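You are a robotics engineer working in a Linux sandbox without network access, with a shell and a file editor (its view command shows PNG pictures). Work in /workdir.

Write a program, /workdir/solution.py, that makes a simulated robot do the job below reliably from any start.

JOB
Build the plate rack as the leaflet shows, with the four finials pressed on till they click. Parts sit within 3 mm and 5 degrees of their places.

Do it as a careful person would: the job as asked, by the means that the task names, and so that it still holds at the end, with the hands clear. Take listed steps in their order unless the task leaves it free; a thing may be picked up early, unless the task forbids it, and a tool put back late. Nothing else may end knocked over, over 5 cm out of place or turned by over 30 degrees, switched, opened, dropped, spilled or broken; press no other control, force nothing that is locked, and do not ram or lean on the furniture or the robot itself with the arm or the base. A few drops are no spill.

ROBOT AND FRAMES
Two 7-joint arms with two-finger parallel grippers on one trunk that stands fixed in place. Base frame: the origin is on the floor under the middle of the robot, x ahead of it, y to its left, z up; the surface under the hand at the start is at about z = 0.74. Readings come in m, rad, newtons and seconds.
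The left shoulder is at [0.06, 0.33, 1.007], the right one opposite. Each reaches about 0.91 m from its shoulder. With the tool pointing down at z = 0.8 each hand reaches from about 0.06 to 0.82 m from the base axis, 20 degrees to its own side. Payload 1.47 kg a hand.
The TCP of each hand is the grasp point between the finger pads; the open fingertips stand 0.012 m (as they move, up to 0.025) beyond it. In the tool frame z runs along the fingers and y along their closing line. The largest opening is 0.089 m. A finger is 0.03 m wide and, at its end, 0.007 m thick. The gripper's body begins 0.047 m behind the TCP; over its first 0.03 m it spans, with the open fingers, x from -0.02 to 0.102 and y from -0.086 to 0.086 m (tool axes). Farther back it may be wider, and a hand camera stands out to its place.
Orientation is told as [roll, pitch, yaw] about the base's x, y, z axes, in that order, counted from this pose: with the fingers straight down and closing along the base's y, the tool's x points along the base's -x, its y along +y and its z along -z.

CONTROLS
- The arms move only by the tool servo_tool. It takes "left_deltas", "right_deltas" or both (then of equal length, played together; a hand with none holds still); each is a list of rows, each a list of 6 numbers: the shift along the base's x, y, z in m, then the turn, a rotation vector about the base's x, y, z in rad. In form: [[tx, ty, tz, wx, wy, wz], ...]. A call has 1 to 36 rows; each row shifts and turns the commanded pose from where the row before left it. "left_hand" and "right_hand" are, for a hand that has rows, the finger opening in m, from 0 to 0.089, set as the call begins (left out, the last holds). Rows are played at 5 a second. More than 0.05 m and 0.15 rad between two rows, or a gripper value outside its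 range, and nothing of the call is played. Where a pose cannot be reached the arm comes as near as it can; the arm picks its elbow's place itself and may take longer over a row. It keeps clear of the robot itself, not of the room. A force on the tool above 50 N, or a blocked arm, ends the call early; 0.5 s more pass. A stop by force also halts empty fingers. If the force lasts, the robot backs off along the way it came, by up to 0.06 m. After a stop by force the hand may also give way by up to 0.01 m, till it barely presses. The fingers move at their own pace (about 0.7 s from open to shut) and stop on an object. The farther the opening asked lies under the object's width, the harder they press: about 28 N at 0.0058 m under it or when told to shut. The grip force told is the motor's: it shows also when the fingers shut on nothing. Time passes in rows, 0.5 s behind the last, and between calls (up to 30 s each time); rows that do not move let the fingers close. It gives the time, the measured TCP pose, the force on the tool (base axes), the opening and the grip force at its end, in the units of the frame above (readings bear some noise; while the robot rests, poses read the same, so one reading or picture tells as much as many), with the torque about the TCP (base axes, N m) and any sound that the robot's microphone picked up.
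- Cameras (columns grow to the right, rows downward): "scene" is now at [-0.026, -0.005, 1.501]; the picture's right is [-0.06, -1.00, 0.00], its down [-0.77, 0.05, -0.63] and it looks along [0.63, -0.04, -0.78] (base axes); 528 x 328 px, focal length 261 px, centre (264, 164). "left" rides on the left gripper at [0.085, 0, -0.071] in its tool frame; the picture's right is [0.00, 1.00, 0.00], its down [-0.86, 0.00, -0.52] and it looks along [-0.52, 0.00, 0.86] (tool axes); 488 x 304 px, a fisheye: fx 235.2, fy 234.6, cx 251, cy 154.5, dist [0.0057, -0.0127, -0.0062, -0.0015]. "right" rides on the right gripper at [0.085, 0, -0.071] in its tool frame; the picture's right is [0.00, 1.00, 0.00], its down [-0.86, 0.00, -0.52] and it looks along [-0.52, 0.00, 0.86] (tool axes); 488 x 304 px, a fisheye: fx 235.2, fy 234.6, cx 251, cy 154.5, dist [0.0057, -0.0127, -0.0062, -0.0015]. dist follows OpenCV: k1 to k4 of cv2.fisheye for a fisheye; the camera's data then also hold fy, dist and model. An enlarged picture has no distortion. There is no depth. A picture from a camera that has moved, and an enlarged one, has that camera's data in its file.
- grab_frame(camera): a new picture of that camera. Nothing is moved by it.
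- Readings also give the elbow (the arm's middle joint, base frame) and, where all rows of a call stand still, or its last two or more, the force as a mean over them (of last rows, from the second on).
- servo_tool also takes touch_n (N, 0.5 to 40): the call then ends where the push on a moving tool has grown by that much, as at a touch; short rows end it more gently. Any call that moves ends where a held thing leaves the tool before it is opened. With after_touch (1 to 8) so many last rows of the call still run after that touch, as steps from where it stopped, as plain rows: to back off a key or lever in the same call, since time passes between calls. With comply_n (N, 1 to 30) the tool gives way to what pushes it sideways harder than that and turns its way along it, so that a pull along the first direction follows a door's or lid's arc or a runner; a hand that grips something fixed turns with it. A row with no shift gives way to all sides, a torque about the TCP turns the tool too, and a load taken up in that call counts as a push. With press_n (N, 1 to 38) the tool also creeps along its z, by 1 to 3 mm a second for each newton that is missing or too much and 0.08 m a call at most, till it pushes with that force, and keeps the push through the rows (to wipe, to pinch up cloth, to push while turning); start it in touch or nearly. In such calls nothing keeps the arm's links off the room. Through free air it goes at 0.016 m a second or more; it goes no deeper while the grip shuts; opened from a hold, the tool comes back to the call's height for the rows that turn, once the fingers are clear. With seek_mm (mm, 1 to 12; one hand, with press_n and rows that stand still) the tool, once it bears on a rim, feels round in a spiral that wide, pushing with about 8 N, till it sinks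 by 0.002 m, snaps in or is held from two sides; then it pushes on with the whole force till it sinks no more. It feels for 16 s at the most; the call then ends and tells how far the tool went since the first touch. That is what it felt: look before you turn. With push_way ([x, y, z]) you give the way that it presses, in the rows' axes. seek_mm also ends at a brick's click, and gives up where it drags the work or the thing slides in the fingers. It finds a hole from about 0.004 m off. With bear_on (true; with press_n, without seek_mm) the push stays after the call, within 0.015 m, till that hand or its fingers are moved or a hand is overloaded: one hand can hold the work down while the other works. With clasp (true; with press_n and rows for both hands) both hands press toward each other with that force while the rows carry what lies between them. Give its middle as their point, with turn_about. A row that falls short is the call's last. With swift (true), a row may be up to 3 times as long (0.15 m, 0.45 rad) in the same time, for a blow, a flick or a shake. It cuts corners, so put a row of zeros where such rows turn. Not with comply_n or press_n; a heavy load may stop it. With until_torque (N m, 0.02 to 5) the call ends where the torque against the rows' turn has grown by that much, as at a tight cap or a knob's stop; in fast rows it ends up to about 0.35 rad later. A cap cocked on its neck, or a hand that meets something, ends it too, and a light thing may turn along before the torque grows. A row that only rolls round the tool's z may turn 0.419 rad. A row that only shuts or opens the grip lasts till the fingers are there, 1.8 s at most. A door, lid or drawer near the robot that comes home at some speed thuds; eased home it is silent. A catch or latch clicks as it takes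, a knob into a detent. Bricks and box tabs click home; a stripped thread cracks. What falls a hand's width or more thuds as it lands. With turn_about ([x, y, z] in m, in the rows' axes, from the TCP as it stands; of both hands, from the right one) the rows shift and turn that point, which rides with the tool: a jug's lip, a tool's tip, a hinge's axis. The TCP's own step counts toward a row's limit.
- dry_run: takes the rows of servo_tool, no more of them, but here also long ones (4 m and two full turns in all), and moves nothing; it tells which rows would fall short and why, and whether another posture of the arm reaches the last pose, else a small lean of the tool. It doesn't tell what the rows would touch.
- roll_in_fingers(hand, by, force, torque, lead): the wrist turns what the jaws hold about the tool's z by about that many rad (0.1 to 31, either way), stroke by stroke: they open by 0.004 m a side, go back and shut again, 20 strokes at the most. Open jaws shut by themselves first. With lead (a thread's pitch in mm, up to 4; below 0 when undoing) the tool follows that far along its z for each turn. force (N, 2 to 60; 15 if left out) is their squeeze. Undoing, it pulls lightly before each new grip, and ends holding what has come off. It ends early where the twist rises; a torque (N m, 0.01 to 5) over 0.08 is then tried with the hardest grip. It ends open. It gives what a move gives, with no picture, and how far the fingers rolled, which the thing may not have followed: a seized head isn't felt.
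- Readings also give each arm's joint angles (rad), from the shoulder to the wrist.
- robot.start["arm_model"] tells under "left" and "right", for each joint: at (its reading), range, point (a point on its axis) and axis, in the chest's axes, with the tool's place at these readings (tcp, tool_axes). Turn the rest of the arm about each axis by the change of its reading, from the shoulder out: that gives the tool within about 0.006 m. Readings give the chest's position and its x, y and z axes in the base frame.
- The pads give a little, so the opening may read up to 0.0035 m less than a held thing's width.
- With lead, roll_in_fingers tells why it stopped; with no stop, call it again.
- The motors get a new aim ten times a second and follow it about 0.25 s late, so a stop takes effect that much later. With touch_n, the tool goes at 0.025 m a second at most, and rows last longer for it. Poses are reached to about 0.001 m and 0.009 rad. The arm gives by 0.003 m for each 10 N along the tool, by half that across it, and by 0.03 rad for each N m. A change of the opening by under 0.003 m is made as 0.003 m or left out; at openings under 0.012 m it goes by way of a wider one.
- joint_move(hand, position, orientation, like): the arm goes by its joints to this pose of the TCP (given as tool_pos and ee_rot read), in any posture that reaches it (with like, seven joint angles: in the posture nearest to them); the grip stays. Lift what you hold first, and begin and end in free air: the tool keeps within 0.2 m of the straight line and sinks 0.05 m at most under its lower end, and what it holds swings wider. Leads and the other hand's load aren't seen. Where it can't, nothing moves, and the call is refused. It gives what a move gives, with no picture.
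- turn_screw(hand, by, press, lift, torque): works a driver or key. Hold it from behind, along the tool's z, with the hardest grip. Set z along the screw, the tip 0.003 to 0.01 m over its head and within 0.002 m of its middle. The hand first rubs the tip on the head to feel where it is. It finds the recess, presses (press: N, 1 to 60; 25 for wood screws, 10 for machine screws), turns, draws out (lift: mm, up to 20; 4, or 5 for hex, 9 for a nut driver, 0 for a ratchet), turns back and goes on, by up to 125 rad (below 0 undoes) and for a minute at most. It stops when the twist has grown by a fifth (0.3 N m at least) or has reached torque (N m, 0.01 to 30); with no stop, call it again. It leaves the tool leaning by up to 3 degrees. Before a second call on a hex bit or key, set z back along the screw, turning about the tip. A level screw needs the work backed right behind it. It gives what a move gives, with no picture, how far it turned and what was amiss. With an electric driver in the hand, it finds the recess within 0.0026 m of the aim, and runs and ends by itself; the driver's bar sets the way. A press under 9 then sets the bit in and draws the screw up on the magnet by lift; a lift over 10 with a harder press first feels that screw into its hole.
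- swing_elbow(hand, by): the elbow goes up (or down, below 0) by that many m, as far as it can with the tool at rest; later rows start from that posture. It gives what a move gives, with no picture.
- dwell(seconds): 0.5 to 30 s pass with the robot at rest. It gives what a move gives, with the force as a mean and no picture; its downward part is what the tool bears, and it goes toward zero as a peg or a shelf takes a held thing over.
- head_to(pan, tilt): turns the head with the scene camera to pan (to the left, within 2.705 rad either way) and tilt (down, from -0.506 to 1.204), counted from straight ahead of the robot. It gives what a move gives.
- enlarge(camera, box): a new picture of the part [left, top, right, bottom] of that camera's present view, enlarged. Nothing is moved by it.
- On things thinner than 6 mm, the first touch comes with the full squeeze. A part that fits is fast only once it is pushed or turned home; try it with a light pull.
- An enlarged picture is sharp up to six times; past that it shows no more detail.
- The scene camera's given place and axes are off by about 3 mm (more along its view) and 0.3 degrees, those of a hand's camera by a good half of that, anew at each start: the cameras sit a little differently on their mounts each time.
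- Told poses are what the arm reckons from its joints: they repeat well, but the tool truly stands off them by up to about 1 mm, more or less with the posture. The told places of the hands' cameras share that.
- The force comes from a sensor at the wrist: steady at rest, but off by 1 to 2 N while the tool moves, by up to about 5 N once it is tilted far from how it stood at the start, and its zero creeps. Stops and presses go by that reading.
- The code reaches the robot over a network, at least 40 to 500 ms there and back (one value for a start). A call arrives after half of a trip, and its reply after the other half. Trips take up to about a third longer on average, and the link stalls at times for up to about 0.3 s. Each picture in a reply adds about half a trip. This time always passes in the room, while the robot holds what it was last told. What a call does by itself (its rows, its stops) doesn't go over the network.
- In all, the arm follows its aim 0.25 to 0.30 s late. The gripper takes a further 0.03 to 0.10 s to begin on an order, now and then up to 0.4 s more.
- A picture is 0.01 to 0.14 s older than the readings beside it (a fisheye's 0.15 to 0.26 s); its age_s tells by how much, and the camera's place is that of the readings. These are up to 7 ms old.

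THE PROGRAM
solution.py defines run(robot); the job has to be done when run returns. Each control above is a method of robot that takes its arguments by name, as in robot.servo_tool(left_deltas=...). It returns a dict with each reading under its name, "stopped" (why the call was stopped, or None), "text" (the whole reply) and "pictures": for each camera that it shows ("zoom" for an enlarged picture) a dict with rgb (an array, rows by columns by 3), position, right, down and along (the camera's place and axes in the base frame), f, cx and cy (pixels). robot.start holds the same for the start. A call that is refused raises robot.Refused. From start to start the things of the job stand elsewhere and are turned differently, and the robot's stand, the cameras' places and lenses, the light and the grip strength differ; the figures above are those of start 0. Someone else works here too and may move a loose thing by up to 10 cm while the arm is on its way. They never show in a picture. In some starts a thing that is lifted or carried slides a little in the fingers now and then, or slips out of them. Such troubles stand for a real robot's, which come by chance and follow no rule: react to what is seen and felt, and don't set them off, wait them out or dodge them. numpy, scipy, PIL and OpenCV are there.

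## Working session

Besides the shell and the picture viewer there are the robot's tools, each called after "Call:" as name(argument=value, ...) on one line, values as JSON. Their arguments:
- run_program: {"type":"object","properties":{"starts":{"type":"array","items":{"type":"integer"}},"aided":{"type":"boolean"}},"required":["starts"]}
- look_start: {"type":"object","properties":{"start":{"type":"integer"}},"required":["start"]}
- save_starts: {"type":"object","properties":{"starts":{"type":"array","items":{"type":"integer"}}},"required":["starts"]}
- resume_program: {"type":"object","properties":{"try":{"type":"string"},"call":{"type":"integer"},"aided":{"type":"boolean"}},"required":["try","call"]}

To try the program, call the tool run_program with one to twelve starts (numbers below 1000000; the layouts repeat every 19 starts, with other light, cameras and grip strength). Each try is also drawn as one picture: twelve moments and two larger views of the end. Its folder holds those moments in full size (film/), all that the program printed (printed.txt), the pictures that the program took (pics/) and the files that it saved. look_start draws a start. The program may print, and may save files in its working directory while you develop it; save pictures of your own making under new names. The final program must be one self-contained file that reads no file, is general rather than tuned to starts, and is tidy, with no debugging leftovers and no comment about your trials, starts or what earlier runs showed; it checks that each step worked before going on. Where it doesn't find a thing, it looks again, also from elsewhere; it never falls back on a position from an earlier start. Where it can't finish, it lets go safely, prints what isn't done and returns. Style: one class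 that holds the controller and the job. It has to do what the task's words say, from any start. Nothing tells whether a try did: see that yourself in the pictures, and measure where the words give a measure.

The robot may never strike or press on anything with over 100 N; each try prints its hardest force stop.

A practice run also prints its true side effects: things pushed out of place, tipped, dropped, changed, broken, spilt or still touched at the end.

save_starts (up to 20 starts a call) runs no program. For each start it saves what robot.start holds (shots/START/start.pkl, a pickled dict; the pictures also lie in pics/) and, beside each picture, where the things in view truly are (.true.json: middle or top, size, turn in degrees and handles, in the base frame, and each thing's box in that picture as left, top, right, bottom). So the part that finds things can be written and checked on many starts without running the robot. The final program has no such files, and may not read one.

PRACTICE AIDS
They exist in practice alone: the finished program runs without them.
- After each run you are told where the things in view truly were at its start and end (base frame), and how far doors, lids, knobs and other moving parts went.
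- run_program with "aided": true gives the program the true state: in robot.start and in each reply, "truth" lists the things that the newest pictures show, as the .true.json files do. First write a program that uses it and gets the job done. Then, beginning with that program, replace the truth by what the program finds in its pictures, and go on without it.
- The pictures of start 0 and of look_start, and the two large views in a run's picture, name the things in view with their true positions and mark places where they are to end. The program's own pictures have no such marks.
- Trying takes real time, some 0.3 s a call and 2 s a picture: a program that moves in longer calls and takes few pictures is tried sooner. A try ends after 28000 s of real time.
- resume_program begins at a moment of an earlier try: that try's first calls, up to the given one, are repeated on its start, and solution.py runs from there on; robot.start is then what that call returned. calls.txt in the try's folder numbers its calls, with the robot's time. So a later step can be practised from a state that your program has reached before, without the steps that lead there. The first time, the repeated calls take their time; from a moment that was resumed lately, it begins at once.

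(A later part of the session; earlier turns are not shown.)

```bash
cd /workdir; cat src/a_head.py
```

```text
"""Builds the plate rack: posts, rails, dowels, cap strips and finials, in the leaflet's order.

The head camera finds the parts. Their outlines are then fitted in close pictures, before each
grasp, in the hand and against the rack. Every step is felt, checked, and repeated if it failed.
Lengths are in metres. A pose is a 4x4 matrix in the robot's base frame; a part's own frame has
its origin in the middle of its underside, z up and x along its length.
"""
import itertools
from types import SimpleNamespace

import cv2
import numpy as np
from scipy.spatial.transform import Rotation

TABLE = 0.74
UP = np.array([0.0, 0.0, 1.0])
SIDE = {'left': 1, 'right': -1}
SHOULDER = {hand: np.array([0.06, 0.33 * side, 1.007]) for hand, side in SIDE.items()}
TOOL_AT_REST = np.diag([-1.0, 1.0, -1.0])
JOINTS_AT_REST = [-0.9, -0.6, 0.0, 2.35, 0.0, 1.4, -0.4]
# Above this height over the table nothing stands, not even a dowel on top of the rack.
HEADROOM = 0.27

# Boards: length, width, thickness, then their holes and the holes' chamfer.
BORE = 0.0067
PITCHES = (-0.125, -0.075, -0.025, 0.025, 0.075, 0.125)
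ROWS = (-0.05, 0.05)
BOARDS = {
    'base': ((0.29, 0.144, 0.022), list(itertools.product(PITCHES, ROWS)), 0.002),
    'rail': ((0.29, 0.028, 0.016), [(x, 0.0) for x in PITCHES], 0.0015),
    'strip': ((0.29, 0.028, 0.008), [(-0.125, 0.0), (0.125, 0.0)], 0.0015),
    'holder': ((0.19, 0.15, 0.026), [], 0.0),
    'batten': ((0.226, 0.016, 0.012), [], 0.0),
    'leaflet': ((0.44, 0.01, 0.31), [], 0.0),
}
# Turned parts: radius and height along the profile, from the foot up.
TURNED = {kind: np.array(profile) / 1000 for kind, profile in {
    'dowel': [(4.85, 0), (6.35, 1.5), (6.35, 113.5), (4.85, 115)],
    'post': [(4.85, 0), (6.35, 1.5), (6.35, 14), (12, 14), (12, 33), (9.35, 38), (11.2, 56.5),
             (9.35, 75), (12, 80), (12, 99), (6.35, 99), (6.35, 130.5), (4.85, 132)],
    'finial': [(11.2, 0), (11.2, 10), (12.3, 14.5), (11.5, 21), (7.4, 27), (0.5, 30)],
}.items()}
# The same as stacks of cylinders (radius, from, to), for clearance and for what hides what.
STACKS = {
    'dowel': [(0.00635, 0.0, 0.115)],
    'post': [(0.00635, 0.0, 0.132), (0.012, 0.014, 0.033), (0.01, 0.033, 0.08),
             (0.012, 0.08, 0.099)],
    'finial': [(0.011, 0.0, 0.022), (0.0075, 0.022, 0.027)],
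}
WIDTH = {'post': 0.0127, 'dowel': 0.0127, 'finial': 0.0246, 'rail': 0.028, 'strip': 0.028}
REVERSIBLE = ('dowel', 'rail', 'strip')
# Where a turned part can be gripped from the side: height, width, cost, angles to its axis.
SIDE_GRIPS = {
    'dowel': [(level, 0.0127, cost, (0.8, 1.1, 1.3, 1.57)) for level, cost in
              ((0.095, 0.0), (0.07, 0.1), (0.045, 0.2))],
    'post': [(0.116, 0.0127, 0.0, (0.8, 1.1, 1.3, 1.57)), (0.086, 0.024, 0.2, (1.1, 1.3, 1.57)),
             (0.022, 0.024, 0.4, (1.57, 2.0))],
    'finial': [(0.0145, 0.0246, 0.0, (1.15, 1.57, 2.0))],
}

COLOUR = {'base': 'wood', 'post': 'wood', 'rail': 'wood', 'dowel': 'wood', 'strip': 'walnut',
          'finial': 'walnut', 'holder': 'orange', 'batten': 'orange', 'leaflet': 'paper'}
TOW_OPENING = 0.043

# Where each part belongs, in the base's frame, in the leaflet's order.
SLOTS = {
    'post': [(x, y, 0.008) for x in (-0.125, 0.125) for y in ROWS],
    'rail': [(0.0, y, 0.107) for y in ROWS],
    'dowel': [(x, y, 0.008) for x in PITCHES[1:-1] for y in ROWS],
    'strip': [(0.0, y, 0.123) for y in ROWS],
    'finial': [(x, y, 0.131) for x in (-0.125, 0.125) for y in ROWS],
}
# How far above its place a part first meets the rack.
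ENTRY = {'post': 0.014, 'rail': 0.033, 'dowel': 0.115, 'strip': 0.017, 'finial': 0.009}
# Where the pegs wait, in the holder's frame.
POCKETS = [(kind, (x, y, z)) for kind, y, z in
           (('dowel', -0.048, 0.006), ('dowel', 0.0, 0.006), ('post', 0.048, 0.012))
           for x in (0.069, 0.023, -0.023, -0.069)]

# How far a camera may sit from its told place (shift, turn): as mounted, and once measured.
MOUNT_DOUBT = {'scene': np.array([3, 3, 6, 5, 5, 5]) / 1000,
               'left': np.array([2, 2, 3, 3, 3, 3]) / 1000,
               'right': np.array([2, 2, 3, 3, 3, 3]) / 1000}
MOUNT_PLAY = {camera: np.array([0.6, 0.6, 0.6, 1, 1, 1]) / 1000 for camera in MOUNT_DOUBT}
FIXED = 1e-5
# Doubts about a hold: its slide and swing, the rack's shift, and the share of outline to be found.
SURE_HOLD = (0.0015, 0.025, 0.0015, 0.5)
SHOWN_HOLD = (0.0015, 0.06, 0.0015, 0.65)
SLID_HOLD = (0.006, 0.15, 0.006, 0.5)
KNOWN_HOLDS = [(0.0003, 0.001, shift, 0.0) for shift in (0.0015, 0.006)]

# The map of the table: rows along x, columns along y.
CELL = 0.002
MAP_X, MAP_Y = np.arange(0.15, 1.1, CELL), np.arange(-0.8, 0.8, CELL)


def turn(vector):
    """Rotation matrix of a rotation vector."""
    return Rotation.from_rotvec(vector).as_matrix()


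def pose(position=(0, 0, 0), rotation=None):
    matrix = np.eye(4)
    matrix[:3, 3] = position
    if rotation is not None:
        matrix[:3, :3] = rotation
    return matrix


def squared(frame):
    """The pose with rounding errors taken out of its axes."""
    return pose(frame[:3, 3], Rotation.from_matrix(frame[:3, :3]).as_matrix())


def upright(position, yaw=0.0):
    return pose(position, turn(yaw * UP))


def inverse(frame):
    return np.linalg.inv(frame)


def apply(frame, points):
    return np.asarray(points) @ frame[:3, :3].T + frame[:3, 3]


def twist(step):
    """The pose given by six numbers: a shift and a rotation vector."""
    return pose(step[:3], turn(step[3:]))


def untwist(frame):
    return np.r_[frame[:3, 3], Rotation.from_matrix(frame[:3, :3]).as_rotvec()]


def yaw_of(frame):
    return np.arctan2(frame[1, 0], frame[0, 0])


def lean_of(frame):
    return np.arccos(np.clip(frame[2, 2], -1, 1))


def roll_of(frame):
    return wrap(np.arctan2(frame[2, 1], frame[2, 2]), np.pi)


def wrap(angle, period=2 * np.pi):
    return (angle + period / 2) % period - period / 2


def length(vectors):
    return np.linalg.norm(vectors, axis=-1)


def unit(vectors):
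    return vectors / length(vectors)[..., None]


def spread(start, stop, step):
    """Evenly spaced values about a step apart, half a step in from both ends."""
    count = max(1, round(abs(stop - start) / step))
    return start + (stop - start) * (np.arange(count) + 0.5) / count


def apart(first, second):
    """How much two poses differ; a radian counts as a tenth of a metre."""
    return length(untwist(inverse(first) @ second) * (1, 1, 1, 0.1, 0.1, 0.1))


def raised(frame, height):
    return pose(height * UP) @ frame


def off_kilter(thing):
    """Whether a part lies on its side or leans far."""
    return abs(roll_of(thing.pose)) > 1.15 if thing.kind in BOARDS else lean_of(thing.pose) > 0.3


def thing_at(kind, frame, state='loose'):
    return SimpleNamespace(kind=kind, pose=frame, state=state)


def tool_axes(heading, tilt=0.0):
    """Fingers down and leaning by tilt toward the heading, on whose side the camera rides."""
    return turn(heading * UP) @ turn([0, -tilt, 0]) @ np.diag([1.0, -1.0, -1.0])


def heading_of(tool):
    return np.arctan2(tool[0, 1], -tool[1, 1])


def between(start, goal, pace):
    """Tool poses from start to goal, turning the way that keeps the wrist within its range."""
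    headings = heading_of(start), heading_of(goal)
    first, last = (turn(-h * UP) @ end[:3, :3] for h, end in zip(headings, (start, goal)))
    tilt = Rotation.from_matrix(last @ first.T).as_rotvec()
    swing, shift = headings[1] - headings[0], goal[:3, 3] - start[:3, 3]
    count = int(np.ceil(max(length(shift) / pace, (abs(swing) + length(tilt)) / 0.13, 1)))
    return [pose(start[:3, 3] + share * shift,
                 turn((headings[0] + share * swing) * UP) @ turn(share * tilt) @ first)
            for share in np.arange(1, count + 1) / count]


def fingertip(opening):
    """How far the fingertips stand beyond the grasp point."""
    return np.interp(opening, (0, 0.013, 0.028, 0.04, 0.06, 0.089),
                     (0.0243, 0.0252, 0.0252, 0.0243, 0.0212, 0.0122))


def hand_solids(tool, opening):
    """The fingers in three steps each, the gripper's body and knuckles, its plug and its camera."""
    tip, gap, knuckle = fingertip(opening), opening / 2, 0.052 + 0.44 * opening
    steps = (0.007, tip - 0.011, tip), (0.012, tip - 0.04, tip - 0.011), (0.02, -0.047, tip - 0.04)
    spans = [((-0.015, 0.015), (side * gap, side * (gap + thick)), (back, front))
             for thick, back, front in steps for side in (1, -1)]
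    spans += [((-0.024, 0.024), (-0.052, 0.052), (-0.08, -0.047)),
              ((-0.008, 0.008), (-knuckle, knuckle), (-0.077, -0.038)),
              ((-0.038, 0.038), (-0.052, 0.052), (-0.25, -0.08)),
              ((-0.057, -0.03), (-0.016, 0.016), (-0.117, -0.082)),
              ((0.03, 0.104), (-0.016, 0.016), (-0.125, -0.06))]
    return [(tool @ pose(np.mean(span, 1)), np.ptp(span, axis=1) / 2, False) for span in spans]


def wrist_of(hand, tool):
    """Where the arm's wrist is, which stands off the tool's axis on the shoulder's side."""
    axis = tool[:3, 2]
    outward = unit((tool[:3, 3] - 0.247 * axis - SHOULDER[hand]) * (1, 1, 0)) + 0.2 * UP
    return tool[:3, 3] - 0.247 * axis - 0.076 * unit(outward - (outward @ axis) * axis)


def stretch(hand, tool):
    """How far the wrist is from the shoulder; the arm is straight at 0.649."""
    axis = tool[:3, 2]
    arm = tool[:3, 3] - 0.247 * axis - SHOULDER[hand]
    return np.hypot(arm @ axis, length(arm - (arm @ axis) * axis) - 0.076)


def bearing(hand, frame):
    away = frame[:3, 3] - SHOULDER[hand]
    return np.arctan2(away[1], away[0])


def reachable(hand, tool):
    """Whether the arm takes the tool there, clear of the trunk and of the other arm at rest."""
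    if not (0.2 < stretch(hand, tool) < 0.636 and tool[2, 2] < -0.1 and abs(heading_of(tool)) < 2.6
            and abs(heading_of(tool) - bearing(hand, tool)) < 2.0):
        return False
    wrist = wrist_of(hand, tool)
    return (SIDE[hand] * tool[1, 3] > 0.05 - 0.7 * tool[0, 3]
            and (wrist[0] > 0.17 or SIDE[hand] * wrist[1] > 0.45))


def grips(kind):
    """Ways to hold a part: the tool's pose in its frame, the width held, and how unhandy it is.

    The usual ones come from above; the others are for parts that lie on their sides.
    """
    def hold(axes, point, cost, across=0.0, width=WIDTH[kind], usual=False):
        return SimpleNamespace(pose=pose(point - axes @ (across, 0, fingertip(width)), axes),
                               width=width, cost=cost + (not usual), usual=usual)

    if kind in BOARDS:
        thick = BOARDS[kind][0][2]
        ways = [(tilt, along, 1.5 * tilt + 3 * abs(along + 0.03) + 6 * max(abs(along) - 0.06, 0))
                for tilt in (0, 0.25, 0.45) for along in np.arange(-0.12, 0.121, 0.015)]
        levels = {'rail': ((0.003, 0),), 'strip': ((-0.002, 0), (0.001, 0.15))}[kind]
        return ([hold(tool_axes(0, tilt), (along, 0, level + 0.012 * np.sin(tilt)), cost + extra,
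                      usual=-0.1 < along < 0.08) for tilt, along, cost in ways for level, extra in levels]
                + [hold(turn([-np.pi / 2, 0, 0]) @ tool_axes(0, tilt), (along, 0.012 * np.sin(tilt), thick / 2),
                        cost, width=thick) for tilt, along, cost in ways])
    if kind == 'finial':
        above = [hold(tool_axes(0, tilt), (0.007 * np.sin(tilt), 0, 0.0145 - 0.007 * np.cos(tilt)),
                      tilt, -0.007 * tilt, usual=True) for tilt in (0, 0.2, 0.4, 0.6, 0.8)]
    else:
        level, across = {'post': (0.111, -0.005), 'dowel': (0.106, -0.007)}[kind]
        above = [hold(tool_axes(0, tilt), (0, 0, level), abs(tilt - 0.35), across, usual=True)
                 for tilt in (0.35, 0.5, 0.65, 0.2)]
    radius = TURNED[kind][:, 0].max()
    return above + [hold(tool_axes(0, side * tilt), (side * (radius - air - 0.015 * abs(np.cos(tilt))), 0, level),
                         cost + 150 * air + 0.3 * abs(tilt - 1.1) + 0.2 * (side < 0), width=width)
                    for level, width, cost, tilts in SIDE_GRIPS[kind] for tilt in tilts
                    for side in (1, -1) for air in (0.0005, 0.002)]


def twins(kind, frame, heading):
    """The poses at which a part looks just the same; one of them faces the heading."""
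    if kind in BOARDS:
        spins = (0, np.pi)
    else:
        toward = frame[:3, :3].T @ (turn(heading * UP)[:, 0] if abs(frame[2, 2]) > 0.95 else -UP)
        spins = np.arctan2(toward[1], toward[0]) + np.arange(16) * np.pi / 8
    spun = [frame @ upright((0, 0, 0), spin) for spin in spins]
    return spun + [twin @ flip_of(kind) for twin in spun if kind in REVERSIBLE and frame[2, 2] < 0.8]


def skin(solid, step):
    """Points all over a solid's surface."""
    frame, half, is_round = solid
    axes = [np.linspace(-h, h, 2 + int(2 * h / step)) for h in half]
    if is_round:
        return apply(frame, [(half[0] * np.cos(a), half[0] * np.sin(a), z)
                             for a in np.arange(8) * np.pi / 4 for z in axes[2]])
    grid = np.stack(np.meshgrid(*axes), -1).reshape(-1, 3)
    return apply(frame, grid[(abs(grid) > half - 1e-9).any(1)])


def solids(kind, frame):
    """A part as boxes and cylinders: (pose of the middle, half sizes, is it round)."""
    if kind in BOARDS:
        half = np.array(BOARDS[kind][0]) / 2
        return [(frame @ pose(half * UP), half, False)]
    return [(frame @ pose((low + high) / 2 * UP), np.array([r, r, (high - low) / 2]), True)
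            for r, low, high in STACKS[kind]]


def middle_of(kind):
    """The middle of a part, in its own frame."""
    return UP * (BOARDS[kind][0][2] if kind in BOARDS else TURNED[kind][-1, 1]) / 2


def half_length(kind):
    return BOARDS[kind][0][0] / 2 if kind in BOARDS else middle_of(kind)[2]


def axis_of(part):
    return part.pose[:3, 0 if part.kind in BOARDS else 2]


def centre_of(thing):
    return apply(thing.pose, middle_of(thing.kind))


def about_middle(kind, rotation):
    """Turns a part about its own middle."""
    return pose(middle_of(kind), rotation) @ pose(-middle_of(kind))


def flip_of(kind):
    return about_middle(kind, turn([np.pi, 0, 0]))


def lowest(kind, frame):
    """The height of a part's lowest point."""
    if kind in BOARDS:
        return corners(solids(kind, frame)[0])[:, 2].min()
    return frame[2, 3] + (TURNED[kind] @ (-np.sin(lean_of(frame)), frame[2, 2])).min()


def corners(solid):
    frame, half, is_round = solid
    if is_round:
        ring = [(np.cos(a), np.sin(a)) for a in np.arange(8) * np.pi / 4]
    else:
        ring = [(1, 1), (1, -1), (-1, -1), (-1, 1)]
    return apply(frame, half * [(x, y, z) for x, y in ring for z in (-1, 1)])


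def distance(points, solid):
    """Signed distance of points from a solid."""
    frame, half, is_round = solid
    local = (points - frame[:3, 3]) @ frame[:3, :3]
    over = abs(local) - half
    if is_round:
        over = np.stack([length(local[..., :2]) - half[0], over[..., 2]], -1)
    return length(np.maximum(over, 0)) + np.minimum(over.max(-1), 0)


def crossing(points, eye, solid, grow=0.0):
    """The share of the way from each point to the eye at which it leaves a solid, or zero."""
    frame, half, is_round = solid
    half = half + grow
    start = (points - frame[:3, 3]) @ frame[:3, :3]
    ray = (eye - points) @ frame[:3, :3] + 1e-12
    ends = np.stack([(-half - start) / ray, (half - start) / ray])
    enter, leave = ends.min(0).max(-1), ends.max(0).min(-1)
    if is_round:
        square = (ray[..., :2] ** 2).sum(-1)
        middle = -(start[..., :2] * ray[..., :2]).sum(-1) / square
        chord = middle ** 2 - ((start[..., :2] ** 2).sum(-1) - half[0] ** 2) / square
        chord = np.sign(chord) * np.sqrt(abs(chord))
        enter, leave = np.maximum(enter, middle - chord), np.minimum(leave, middle + chord)
    return leave * ((leave > enter) & (enter < 1) & (leave > 0))


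def hidden(points, eye, solid, grow):
    """Which points the solid, grown by that much, hides from the eye."""
    return crossing(points, eye, solid, grow) * length(eye - points) > 3 * max(grow, 0)


def turned_outline(profile, eye, step):
    """Points and tangents of the silhouette of a profile turned about z."""
    run = np.diff(np.r_[[(0, profile[0, 1])], profile, [(0, profile[-1, 1])]], axis=0)
    off_axis, bearing = length(eye[:2]), np.arctan2(eye[1], eye[0])
    points, tangents = [], []
    for k, (r, z) in enumerate(profile):
        angle = spread(0, 2 * np.pi, step / r)
        facing = [rise * (off_axis * np.cos(angle - bearing) - r) - out * (eye[2] - z) > 0
                  for out, rise in run[k:k + 2]]
        convex = run[k, 0] * run[k + 1, 1] > run[k, 1] * run[k + 1, 0]
        for a in angle[(facing[0] != facing[1]) & convex]:
            points.append((r * np.cos(a), r * np.sin(a), z))
            tangents.append((-np.sin(a), np.cos(a), 0))
        out, rise = run[k + 1]
        if rise > step and abs(r + out / rise * (eye[2] - z)) < off_axis:
            limb = np.arccos((r + out / rise * (eye[2] - z)) / off_axis)
            for a in (bearing - limb, bearing + limb):
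                radial = np.array([np.cos(a), np.sin(a), 0])
                for share in spread(0, 1, step / rise):
                    points.append((r + share * out) * radial + (z + share * rise) * UP)
                    tangents.append((out * radial + rise * UP) / np.hypot(out, rise))
    return points, tangents


def board_outline(kind, eye, step):
    """Points and tangents of a board's visible edges and of the rims of its holes."""
    size, holes, chamfer = BOARDS[kind]
    half = np.array(size) / 2
    from_middle = eye - half * UP
    points, tangents = [], []
    for axis, signs in itertools.product(range(3), itertools.product((-1, 1), repeat=2)):
        across = [k for k in range(3) if k != axis]
        if (from_middle[across] * signs > half[across]).any():
            for along in spread(-half[axis], half[axis], 2 * step):
                points.append(np.insert(half[across] * signs, axis, along) + half * UP)
                tangents.append(np.eye(3)[axis])
    face = np.sign(from_middle[2])
    for hole, a in itertools.product(holes, spread(0, 2 * np.pi, min(step / BORE, 0.5))):
        radial = np.array([np.cos(a), np.sin(a), 0])
        sight = from_middle - (*hole, face * half[2])
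        if sight @ radial < face * sight[2]:
            rim = BORE * radial + face * (half[2] - chamfer) * UP
        else:
            rim = (BORE + chamfer) * radial + face * half[2] * UP
        points.append(rim + (*hole, half[2]))
        tangents.append((-radial[1], radial[0], 0))
    return points, tangents


def outline(kind, frame, eye, step):
    """Where a part at that pose shows edges to the eye: points and tangents."""
    eye = apply(inverse(frame), eye)
    if kind in BOARDS:
        points, tangents = board_outline(kind, eye, step)
    else:
        points, tangents = turned_outline(TURNED[kind], eye, step)
    return (apply(frame, np.reshape(points, (-1, 3))),
            np.reshape(tangents, (-1, 3)) @ frame[:3, :3].T)


def cell_of(points):
    """The rows and columns of the table's map at which points lie."""
    cells = np.round((points[..., :2] - (MAP_X[0], MAP_Y[0])) / CELL).astype(int)
    return np.clip(cells[..., 0], 0, len(MAP_X) - 1), np.clip(cells[..., 1], 0, len(MAP_Y) - 1)


def project(view, points):
    """Pixels of points in an undistorted picture, and their depths."""
    local = (points - view.pose[:3, 3]) @ view.pose[:3, :3]
    depth = np.maximum(local[..., 2], 1e-3)
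    return view.f * local[..., :2] / depth[..., None] + view.centre, depth


def pixel_motion(view, points, frame):
    """How the points' pixels move with a small twist of a frame that carries them: N x 2 x 6."""
    local = (points - view.pose[:3, 3]) @ view.pose[:3, :3]
    axes = view.pose[:3, :3].T
    slope = axes[:2] - local[:, :2, None] / local[:, 2, None, None] * axes[2]
    slope = slope @ frame[:3, :3] * (view.f / local[:, 2, None, None])
    lever = apply(inverse(frame), points)
    return np.concatenate([slope, np.cross(lever[:, None], slope)], 2)


def sample(image, pixels):
    pixels = pixels.astype(np.float32)
    return cv2.remap(image, pixels[..., 0], pixels[..., 1], cv2.INTER_LINEAR,
                     borderMode=cv2.BORDER_REPLICATE)


def blur(image, sigma):
    return cv2.GaussianBlur(image, (0, 0), sigma)
```

```bash
cd /workdir; cat src/b_ctrl.py src/c_fit.py
```

```text
class RackBuilder:
    """Drives both arms and the cameras, keeps a model of the table, and does the job."""

    def __init__(self, robot):
        self.robot = robot
        self.now = dict(robot.start)
        self.lens = dict(robot.start['pictures'])
        self.aim = {hand: self.tool(hand) for hand in SIDE}
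        self.eye = {hand: inverse(self.tool(hand)) @ self.told_pose(self.lens[hand]) for hand in SIDE}
        self.mount = {camera: np.zeros(6) for camera in MOUNT_DOUBT}
        self.palette = {}
        self.random = np.random.default_rng(0)
        self.table = TABLE
        self.table_edge = 0.0
        self.table_top = None
        self.bare = None
        self.top = None
        self.last_seen = {}
        self.lost = set()
        self.unrest = 0.0
        self.shunned = []
        self.skins = {}
        self.site = None
        self.things = []
        self.base = None
        self.held = None
        self.clicked = False
        self.working = None

    # ------------------------------------------------------------------ moving

    def call(self, control, **arguments):
        reply = getattr(self.robot, control)(**arguments)
        self.now.update(reply)
        self.clicked |= any(sound in reply['text'] for sound in ('snap', 'click'))
        return reply

    def tool(self, hand):
        """The measured pose of a hand's grasp point."""
        axes = Rotation.from_euler('xyz', self.now[hand + '_ee_rot']).as_matrix() @ TOOL_AT_REST
        return pose(self.now[hand + '_tool_pos'], axes)

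    def opening(self, hand):
        return self.now[hand + '_opening']

    def force(self, hand):
        return np.array(self.now[hand + '_ft_force'])

    def move(self, hand, *legs, grip=None, rest=0, **options):
        """Plays legs of (goal, step length). Returns why it stopped early, if it did."""
        path = [self.aim[hand]]
        for goal, pace in legs:
            path += between(path[-1], goal, pace)
        path += [path[-1]] * rest
        if grip is not None:
            options[hand + '_hand'] = float(grip)
        for first in range(0, len(path) - 1, 36):
            poses = path[first:first + 37]
            rows = [[*(b[:3, 3] - a[:3, 3]), *untwist(pose((0, 0, 0), b[:3, :3] @ a[:3, :3].T))[3:]]
                    for a, b in zip(poses, poses[1:])]
            reply = self.call('servo_tool', **{hand + '_deltas': np.array(rows).tolist()}, **options)
            self.aim[hand] = poses[-1].copy()
            if reply['stopped']:
                self.stop_on(hand, poses)
            self.carry(hand)
            if reply['stopped']:
                return reply['stopped']
        return None

    def stop_on(self, hand, poses):
        """Takes the place where the tool was stopped on its way as the commanded pose."""
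        tool = self.tool(hand)
        way = [step for a, b in zip(poses, poses[1:]) for step in between(a, b, 0.0003)]
        nearest = min(way, key=lambda step: apart(tool, step))
        self.aim[hand] = nearest if length(nearest[:3, 3] - tool[:3, 3]) < 0.003 else tool

    def carry(self, hand):
        """Keeps a held part with its hand in the model, and notices when it is gone."""
        if self.held is None or self.held.hand != hand:
            return
        self.held.pose = self.tool(hand) @ self.held.grip
        if self.opening(hand) < self.held.width / 2 or 'left the tool' in str(self.now['stopped']):
            part, self.held = self.held, None
            self.forget(part)
            raise RuntimeError(f'a {part.kind} slipped out of the fingers')

    def glide(self, hand, *goals, pace=0.04, grip=None):
        """Moves through free air, comes to rest, and checks that the tool got there."""
        for _ in range(3):
            stopped = self.move(hand, *[(goal, pace) for goal in goals], grip=grip, rest=2)
            if stopped and 'left the tool' not in stopped:
                raise RuntimeError(f'the {hand} arm was stopped: {stopped}')
            miss = untwist(inverse(goals[-1]) @ self.tool(hand))
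            if length(miss[:3]) < 0.0016 and length(miss[3:]) < 0.015:
                return
            if not stopped:
                goals = goals[-1:]
            self.aim[hand] = self.tool(hand)
        self.shunned.append((hand, goals[-1]))
        raise RuntimeError(f'the {hand} hand did not reach its place')

    def feel(self, hand, *legs, force=4.0):
        """Moves until the tool is pushed back with that force. Returns the way still to go."""
        self.move(hand, *legs, touch_n=force)
        return length(legs[-1][0][:3, 3] - self.tool(hand)[:3, 3])

    def set_grip(self, hand, opening):
        self.move(hand, grip=opening, rest=1)
        if opening > 0 and abs(self.opening(hand) - opening) > 0.003:
            self.move(hand, rest=3)

    def let_go(self, hand, opening):
        part, self.held = self.held, None
        part.state = 'loose'
        self.set_grip(hand, opening)

    @staticmethod
    def rest_pose(hand):
        return pose((0.25, 0.56 * SIDE[hand], 1.05), tool_axes(0.5 * SIDE[hand]))

    def unfold(self, hand):
        """Swings an arm to its side, elbow up and camera outward."""
        rest = self.rest_pose(hand)
        angles = Rotation.from_matrix(rest[:3, :3] @ TOOL_AT_REST).as_euler('xyz')
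        self.call('joint_move', hand=hand, position=rest[:3, 3].tolist(),
                  orientation=angles.tolist(), like=JOINTS_AT_REST)
        self.aim[hand] = self.tool(hand)
        self.carry(hand)

    def is_wound(self, hand):
        """Whether the upper arm has rolled far, as it does in time over many moves."""
        return abs(self.now[hand + '_joint angles'][2]) > 1.0

    def use(self, hand):
        """Gives the table to one hand, or to none. An idle or wound arm goes to its side."""
        last = self.working
        if last is not None and (last != hand or (self.held is None and self.is_wound(last))):
            rest = self.rest_pose(last)
            self.move(last, *[(step, 0.04) for step in self.route(last, rest)], rest=2)
            if self.is_wound(last) or apart(self.tool(last), rest) > 0.01:
                self.unfold(last)
        self.working = hand

    # ------------------------------------------------------------------ taking pictures

    @staticmethod
    def told_pose(picture):
        axes = np.array([picture['right'], picture['down'], picture['along']], float).T
        return squared(pose(picture['position'], axes))

    def hand_screens(self, camera):
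        """The parts of the robot that can stand in a camera's way."""
        screens = []
        for hand in SIDE:
            tool = self.tool(hand)
            own = hand_solids(tool, self.opening(hand))
            wrist, elbow = wrist_of(hand, tool), np.array(self.now[hand + '_elbow'])
            wrist_ball = (tool @ pose(-0.25 * UP), np.array([0.06, 0.06, 0.06]), True)
            axes = Rotation.align_vectors([elbow - wrist], [UP])[0].as_matrix()
            forearm = (pose((wrist + elbow) / 2, axes),
                       np.array([0.08, 0.08, length(elbow - wrist) / 2 + 0.05]), True)
            knuckles = [(tool @ pose((0, s * (0.025 + self.opening(hand) / 2), -0.035)),
                         np.array([0.02, 0.022, 0.025]), False) for s in (1, -1)]
            screens += knuckles + (own[:8] if camera == hand else own + [wrist_ball, forearm])
        return screens

    def look(self, camera, points):
        """An enlarged picture that takes in these points."""
        lens = self.lens[camera]
        size = np.array(lens['rgb'].shape[1::-1])
        eye = self.tool(camera) @ self.eye[camera] if camera in SIDE else self.told_pose(lens)
        local = apply(inverse(eye), points)
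        off_axis = length(local[:, :2]) + 1e-9
        if camera in SIDE:
            scale, shape = np.arctan2(off_axis, local[:, 2]) / off_axis, np.ones(2)
        else:
            scale, shape = 1 / local[:, 2], size / size[1]
        pixels = np.clip(lens['f'] * local[:, :2] * scale[:, None] + (lens['cx'], lens['cy']), 0, size)
        half = shape * np.clip((np.ptp(pixels, axis=0) / shape).max() / 2 + 5, 32, size[1] / 2)
        middle = np.clip((pixels.min(0) + pixels.max(0)) / 2, half, size - half)
        box = np.round(np.r_[middle - half, middle + half]).astype(int).tolist()
        return self.view_of(camera, self.robot.enlarge(camera=camera, box=box)['pictures']['zoom'])

    def look_at(self, camera, things, margin=0.01):
        points = np.concatenate([corners((frame, half + margin, is_round)) for thing in things
                                 for frame, half, is_round in solids(thing.kind, thing.pose)])
        return self.look(camera, points)

    # ------------------------------------------------------------------ fitting outlines

    def view_of(self, camera, picture):
        """An enlarged picture with its camera's corrected pose, and the hands as they stood."""
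        told = self.told_pose(picture)
        return SimpleNamespace(
            camera=camera, told=told, pose=told @ twist(self.mount[camera]), f=picture['f'],
            centre=np.array([picture['cx'], picture['cy']]) - 0.5, maps={},
            rgb=blur(np.asarray(picture['rgb'], np.float32), 0.7), screens=self.hand_screens(camera))

    def edge_points(self, view, things):
        """The things' outline points that the view shows, with their normals in the picture."""
        eye = view.pose[:3, 3]
        points, tangents, owners = [], [], []
        for k, thing in enumerate(things):
            step = np.clip(5 * length(thing.pose[:3, 3] - eye) / view.f, 0.0012, 0.004)
            where, along = outline(thing.kind, thing.pose, eye, step)
            points.append(where)
            tangents.append(along)
            owners.append(np.full(len(where), k))
        points, tangents, owners = map(np.concatenate, (points, tangents, owners))
        pixels, depth = project(view, points)
        along = project(view, points + 1e-4 * tangents)[0] - pixels
        keep = ((pixels > 6) & (pixels < np.array(view.rgb.shape[1::-1]) - 7)).all(1)
        keep &= (depth > 0.03) & (length(along) * depth / view.f > 2e-5)
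        for solid in view.screens:
            keep[keep] = ~hidden(points[keep], eye, solid, 0.0005)
        for other in self.things:
            own = np.array([other is thing for thing in things])[owners]
            for solid in solids(other.kind, other.pose):
                for among, grow in ((keep & ~own, 0.0004), (keep & own, -0.0007)):
                    if among.any() and (grow > 0 or solid[2]):
                        keep[among] = ~hidden(points[among], eye, solid, grow)
        along = along[keep] / length(along[keep])[:, None]
        return SimpleNamespace(points=points[keep], pixels=pixels[keep],
                               normals=along[:, ::-1] * (1, -1),
                               unit=np.maximum(0.8, 0.00025 * view.f / depth[keep]))

    @staticmethod
    def edge_maps(view, reach):
        """For twelve directions, how much of an edge (up to 255) lies within that many pixels."""
        if 0 not in view.maps:
            level = blur(view.rgb.mean(2), 4)[..., None] + 25
            gx = cv2.Sobel(view.rgb, -1, 1, 0) / (8 * level)
            gy = cv2.Sobel(view.rgb, -1, 0, 1) / (8 * level)
            xx, xy, yy = (blur((a * b).mean(2), 1.2) for a, b in ((gx, gx), (gx, gy), (gy, gy)))
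            across = [np.sqrt(abs(xx * c * c + 2 * xy * c * s + yy * s * s))
                      for c, s in ((np.cos(a), np.sin(a)) for a in np.arange(12) * np.pi / 12)]
            excess = [np.maximum(across[k] - 1.5 * across[k - 6], 0) for k in range(12)]
            view.maps[0] = np.array([255 * e / (e + 0.012) for e in excess], np.uint8)
        if reach not in view.maps:
            disc = cv2.getStructuringElement(cv2.MORPH_ELLIPSE, (reach | 1, reach | 1))
            view.maps[reach] = np.array([blur(cv2.dilate(m, disc), reach / 2)
                                         for m in view.maps[0]])
        return view.maps[reach]

    def search(self, views, group):
        """Moves a group to the pose within its doubt that puts its outline on the most edges."""
        sigma = np.r_[group.sigma, np.zeros(2 * len(views))]
        seen = []
        for k, view in enumerate(views):
            edge = self.edge_points(view, group.things)
            if len(edge.points) >= 8:
                few = slice(None, None, 1 + len(edge.points) // 250)
                motion = np.zeros((len(edge.points[few]), 2, len(sigma)))
                motion[..., :6] = pixel_motion(view, edge.points[few], group.frame)
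                motion[..., 6 + 2 * k:8 + 2 * k] = np.eye(2)
                sigma[6 + 2 * k:8 + 2 * k] = (len(views) > 1) * 2 * np.median(edge.unit)
                angle = np.arctan2(edge.normals[few, 1], edge.normals[few, 0])
                seen.append((view, edge.pixels[few], motion,
                             np.round(angle * 12 / np.pi).astype(int) % 12))
        if not seen:
            return
        best, width = np.zeros((1, len(sigma))), 1.0
        for count in (3000, 1200, 1000, 800, 600, 600):
            # The pose as it was believed stays in the race to the end.
            best = np.r_[best, np.zeros((5, len(sigma)))]
            tries = best[self.random.integers(len(best), size=count)]
            tries = np.r_[best, tries + width * self.random.normal(size=tries.shape)]
            score = -0.004 * (tries ** 2).sum(1)
            for view, pixels, motion, direction in seen:
                scatter = 0.3 * width * np.sqrt(((motion * sigma) ** 2).sum((1, 2)).mean())
                maps = self.edge_maps(view, int(2 ** np.clip(np.round(np.log2(scatter)), 0, 4)))
                x, y = np.moveaxis(pixels[..., None] + motion @ (tries * sigma).T + 0.5, 1, 0)
                x = np.clip(x, 0, maps.shape[2] - 1).astype(int)
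                y = np.clip(y, 0, maps.shape[1] - 1).astype(int)
                score += maps[direction[:, None], y, x].mean(0) / (255 * len(seen))
            best, width = tries[np.argsort(-score)[:30]], width * 0.45
        self.shift_group(group, best[0, :6] * group.sigma)

    def match(self, view, group, window):
        """Pairs the group's outline points with the nearest clear edges of the picture."""
        edge = self.edge_points(view, group.things)
        if len(edge.points) < 8:
            return None
        steps = np.arange(-2 * window - 2, 2 * window + 3) / 2
        across = edge.normals * edge.unit[:, None]
        line = edge.pixels[:, None] + steps[:, None] * across[:, None]
        colour = np.mean([sample(view.rgb, line + side * edge.normals[:, None, ::-1] * (1, -1))
                          for side in (-1.5, 0, 1.5)], 0)
        change = length(colour[:, 2:] - colour[:, :-2]) / (colour.mean((1, 2))[:, None] + 25)
        before, at, after = change[:, :-2], change[:, 1:-1], change[:, 2:]
        merit = at / (at + 0.15) * ((at >= before) & (at > after))
        pick = (np.arange(len(at)), (merit / (1 + (steps[2:-2] / window) ** 2)).argmax(1))
        bend = np.minimum(before[pick] - 2 * at[pick] + after[pick], -1e-6)
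        offset = steps[2:-2][pick[1]] + np.clip((before[pick] - after[pick]) / bend / 4, -0.3, 0.3)
        return SimpleNamespace(
            view=view, group=group, local=apply(inverse(group.frame), edge.points),
            target=edge.pixels + offset[:, None] * across, normals=edge.normals / edge.unit[:, None],
            trust=np.clip(merit[pick] * 5 - 0.4, 0, 1), miss=offset)

    @staticmethod
    def group(things, sigma, frame=None):
        """Things that move as one, with the doubt about each of the six motions of a frame."""
        frame = things[0].pose.copy() if frame is None else frame
        return SimpleNamespace(things=things, frame=frame, start=frame, sigma=np.array(sigma),
                               quality=0.0, count=0, support=0)

    @staticmethod
    def shift_group(group, step):
        moved = group.frame @ twist(step)
        for thing in group.things:
            thing.pose = squared(moved @ inverse(group.frame) @ thing.pose)
        group.frame = moved

    def adjust(self, matches, groups, mounts, doubt, tolerance):
        """One robust least-squares step for the groups' poses and the cameras' mounts."""
        cameras = list(mounts)
        sigma = np.concatenate([g.sigma for g in groups] + [doubt[c] for c in cameras])
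        off = np.concatenate([untwist(inverse(g.start) @ g.frame) for g in groups]
                             + [mounts[c] - self.mount[c] for c in cameras])
        normal, pull = np.diag(sigma ** -2.0), -off / sigma ** 2
        for m in matches:
            points = apply(m.group.frame, m.local)
            m.miss = ((m.target - project(m.view, points)[0]) * m.normals).sum(1)
            slope = np.zeros((len(points), len(sigma) // 6, 6))
            own = [g is m.group for g in groups].index(True)
            for column, frame, sign in ((own, m.group.frame, 1),
                                        (len(groups) + cameras.index(m.view.camera), m.view.pose, -1)):
                slope[:, column] = sign * np.einsum('ni,nij->nj', m.normals,
                                                    pixel_motion(m.view, points, frame))
            slope = slope.reshape(len(points), -1)
            weight = m.trust / (1 + (m.miss / tolerance) ** 2) ** 2 * min(1, 100 / len(points))
            normal += slope.T @ (weight[:, None] * slope)
            pull += slope.T @ (weight * m.miss)
        steps = np.linalg.solve(normal, pull).reshape(-1, 6)
        for group, step in zip(groups, steps):
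            self.shift_group(group, step)
        for camera, step in zip(cameras, steps[len(groups):]):
            mounts[camera] = mounts[camera] + step
        for m in matches:
            m.view.pose = m.view.told @ twist(mounts[m.view.camera])

    def fit(self, views, groups, search=True):
        """Fits groups of things to the views; each group's quality is the share of it found."""
        mounts = {view.camera: self.mount[view.camera] for view in views}
        for view in views:
            view.pose = view.told @ twist(mounts[view.camera])
        for group in groups if search else ():
            self.search(views, group)
        matches = []
        for window in (6, 4, 3, 2):
            matches = [self.match(view, group, window) for view in views for group in groups]
            matches = [m for m in matches if m]
            for tolerance in (window, window / 2, window / 2):
                self.adjust(matches, groups, mounts, MOUNT_PLAY, tolerance)
        for group in groups:
            own = [m for m in matches if m.group is group]
            group.quality, group.count = self.agreement(own)
            group.support = sum(self.agreement([m])[0] > 0.55 for m in own)
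            if group.things[0].kind in ('base', 'rail') and self.is_off_by_a_hole(views, group):
                group.quality = 0.0
        return matches

    @staticmethod
    def agreement(matches):
        """The share of the outline points that lie on an edge, and how many points there are."""
        found = [m.trust * (abs(m.miss) < 1.2) for m in matches if m]
        count = sum(map(len, found))
        return sum(map(sum, found)) / max(count, 20), count

    def is_off_by_a_hole(self, views, group):
        """Whether a drilled board would fit better one hole farther along."""
        along = group.frame[:3, :3].T @ group.things[0].pose[:3, 0] * (PITCHES[1] - PITCHES[0])
        rivals = []
        for step in (np.r_[along, 0, 0, 0], np.r_[-along, 0, 0, 0]):
            self.shift_group(group, step)
            rivals.append(self.agreement([self.match(view, group, 2) for view in views])[0])
            self.shift_group(group, -step)
        return max(rivals) > group.quality
```

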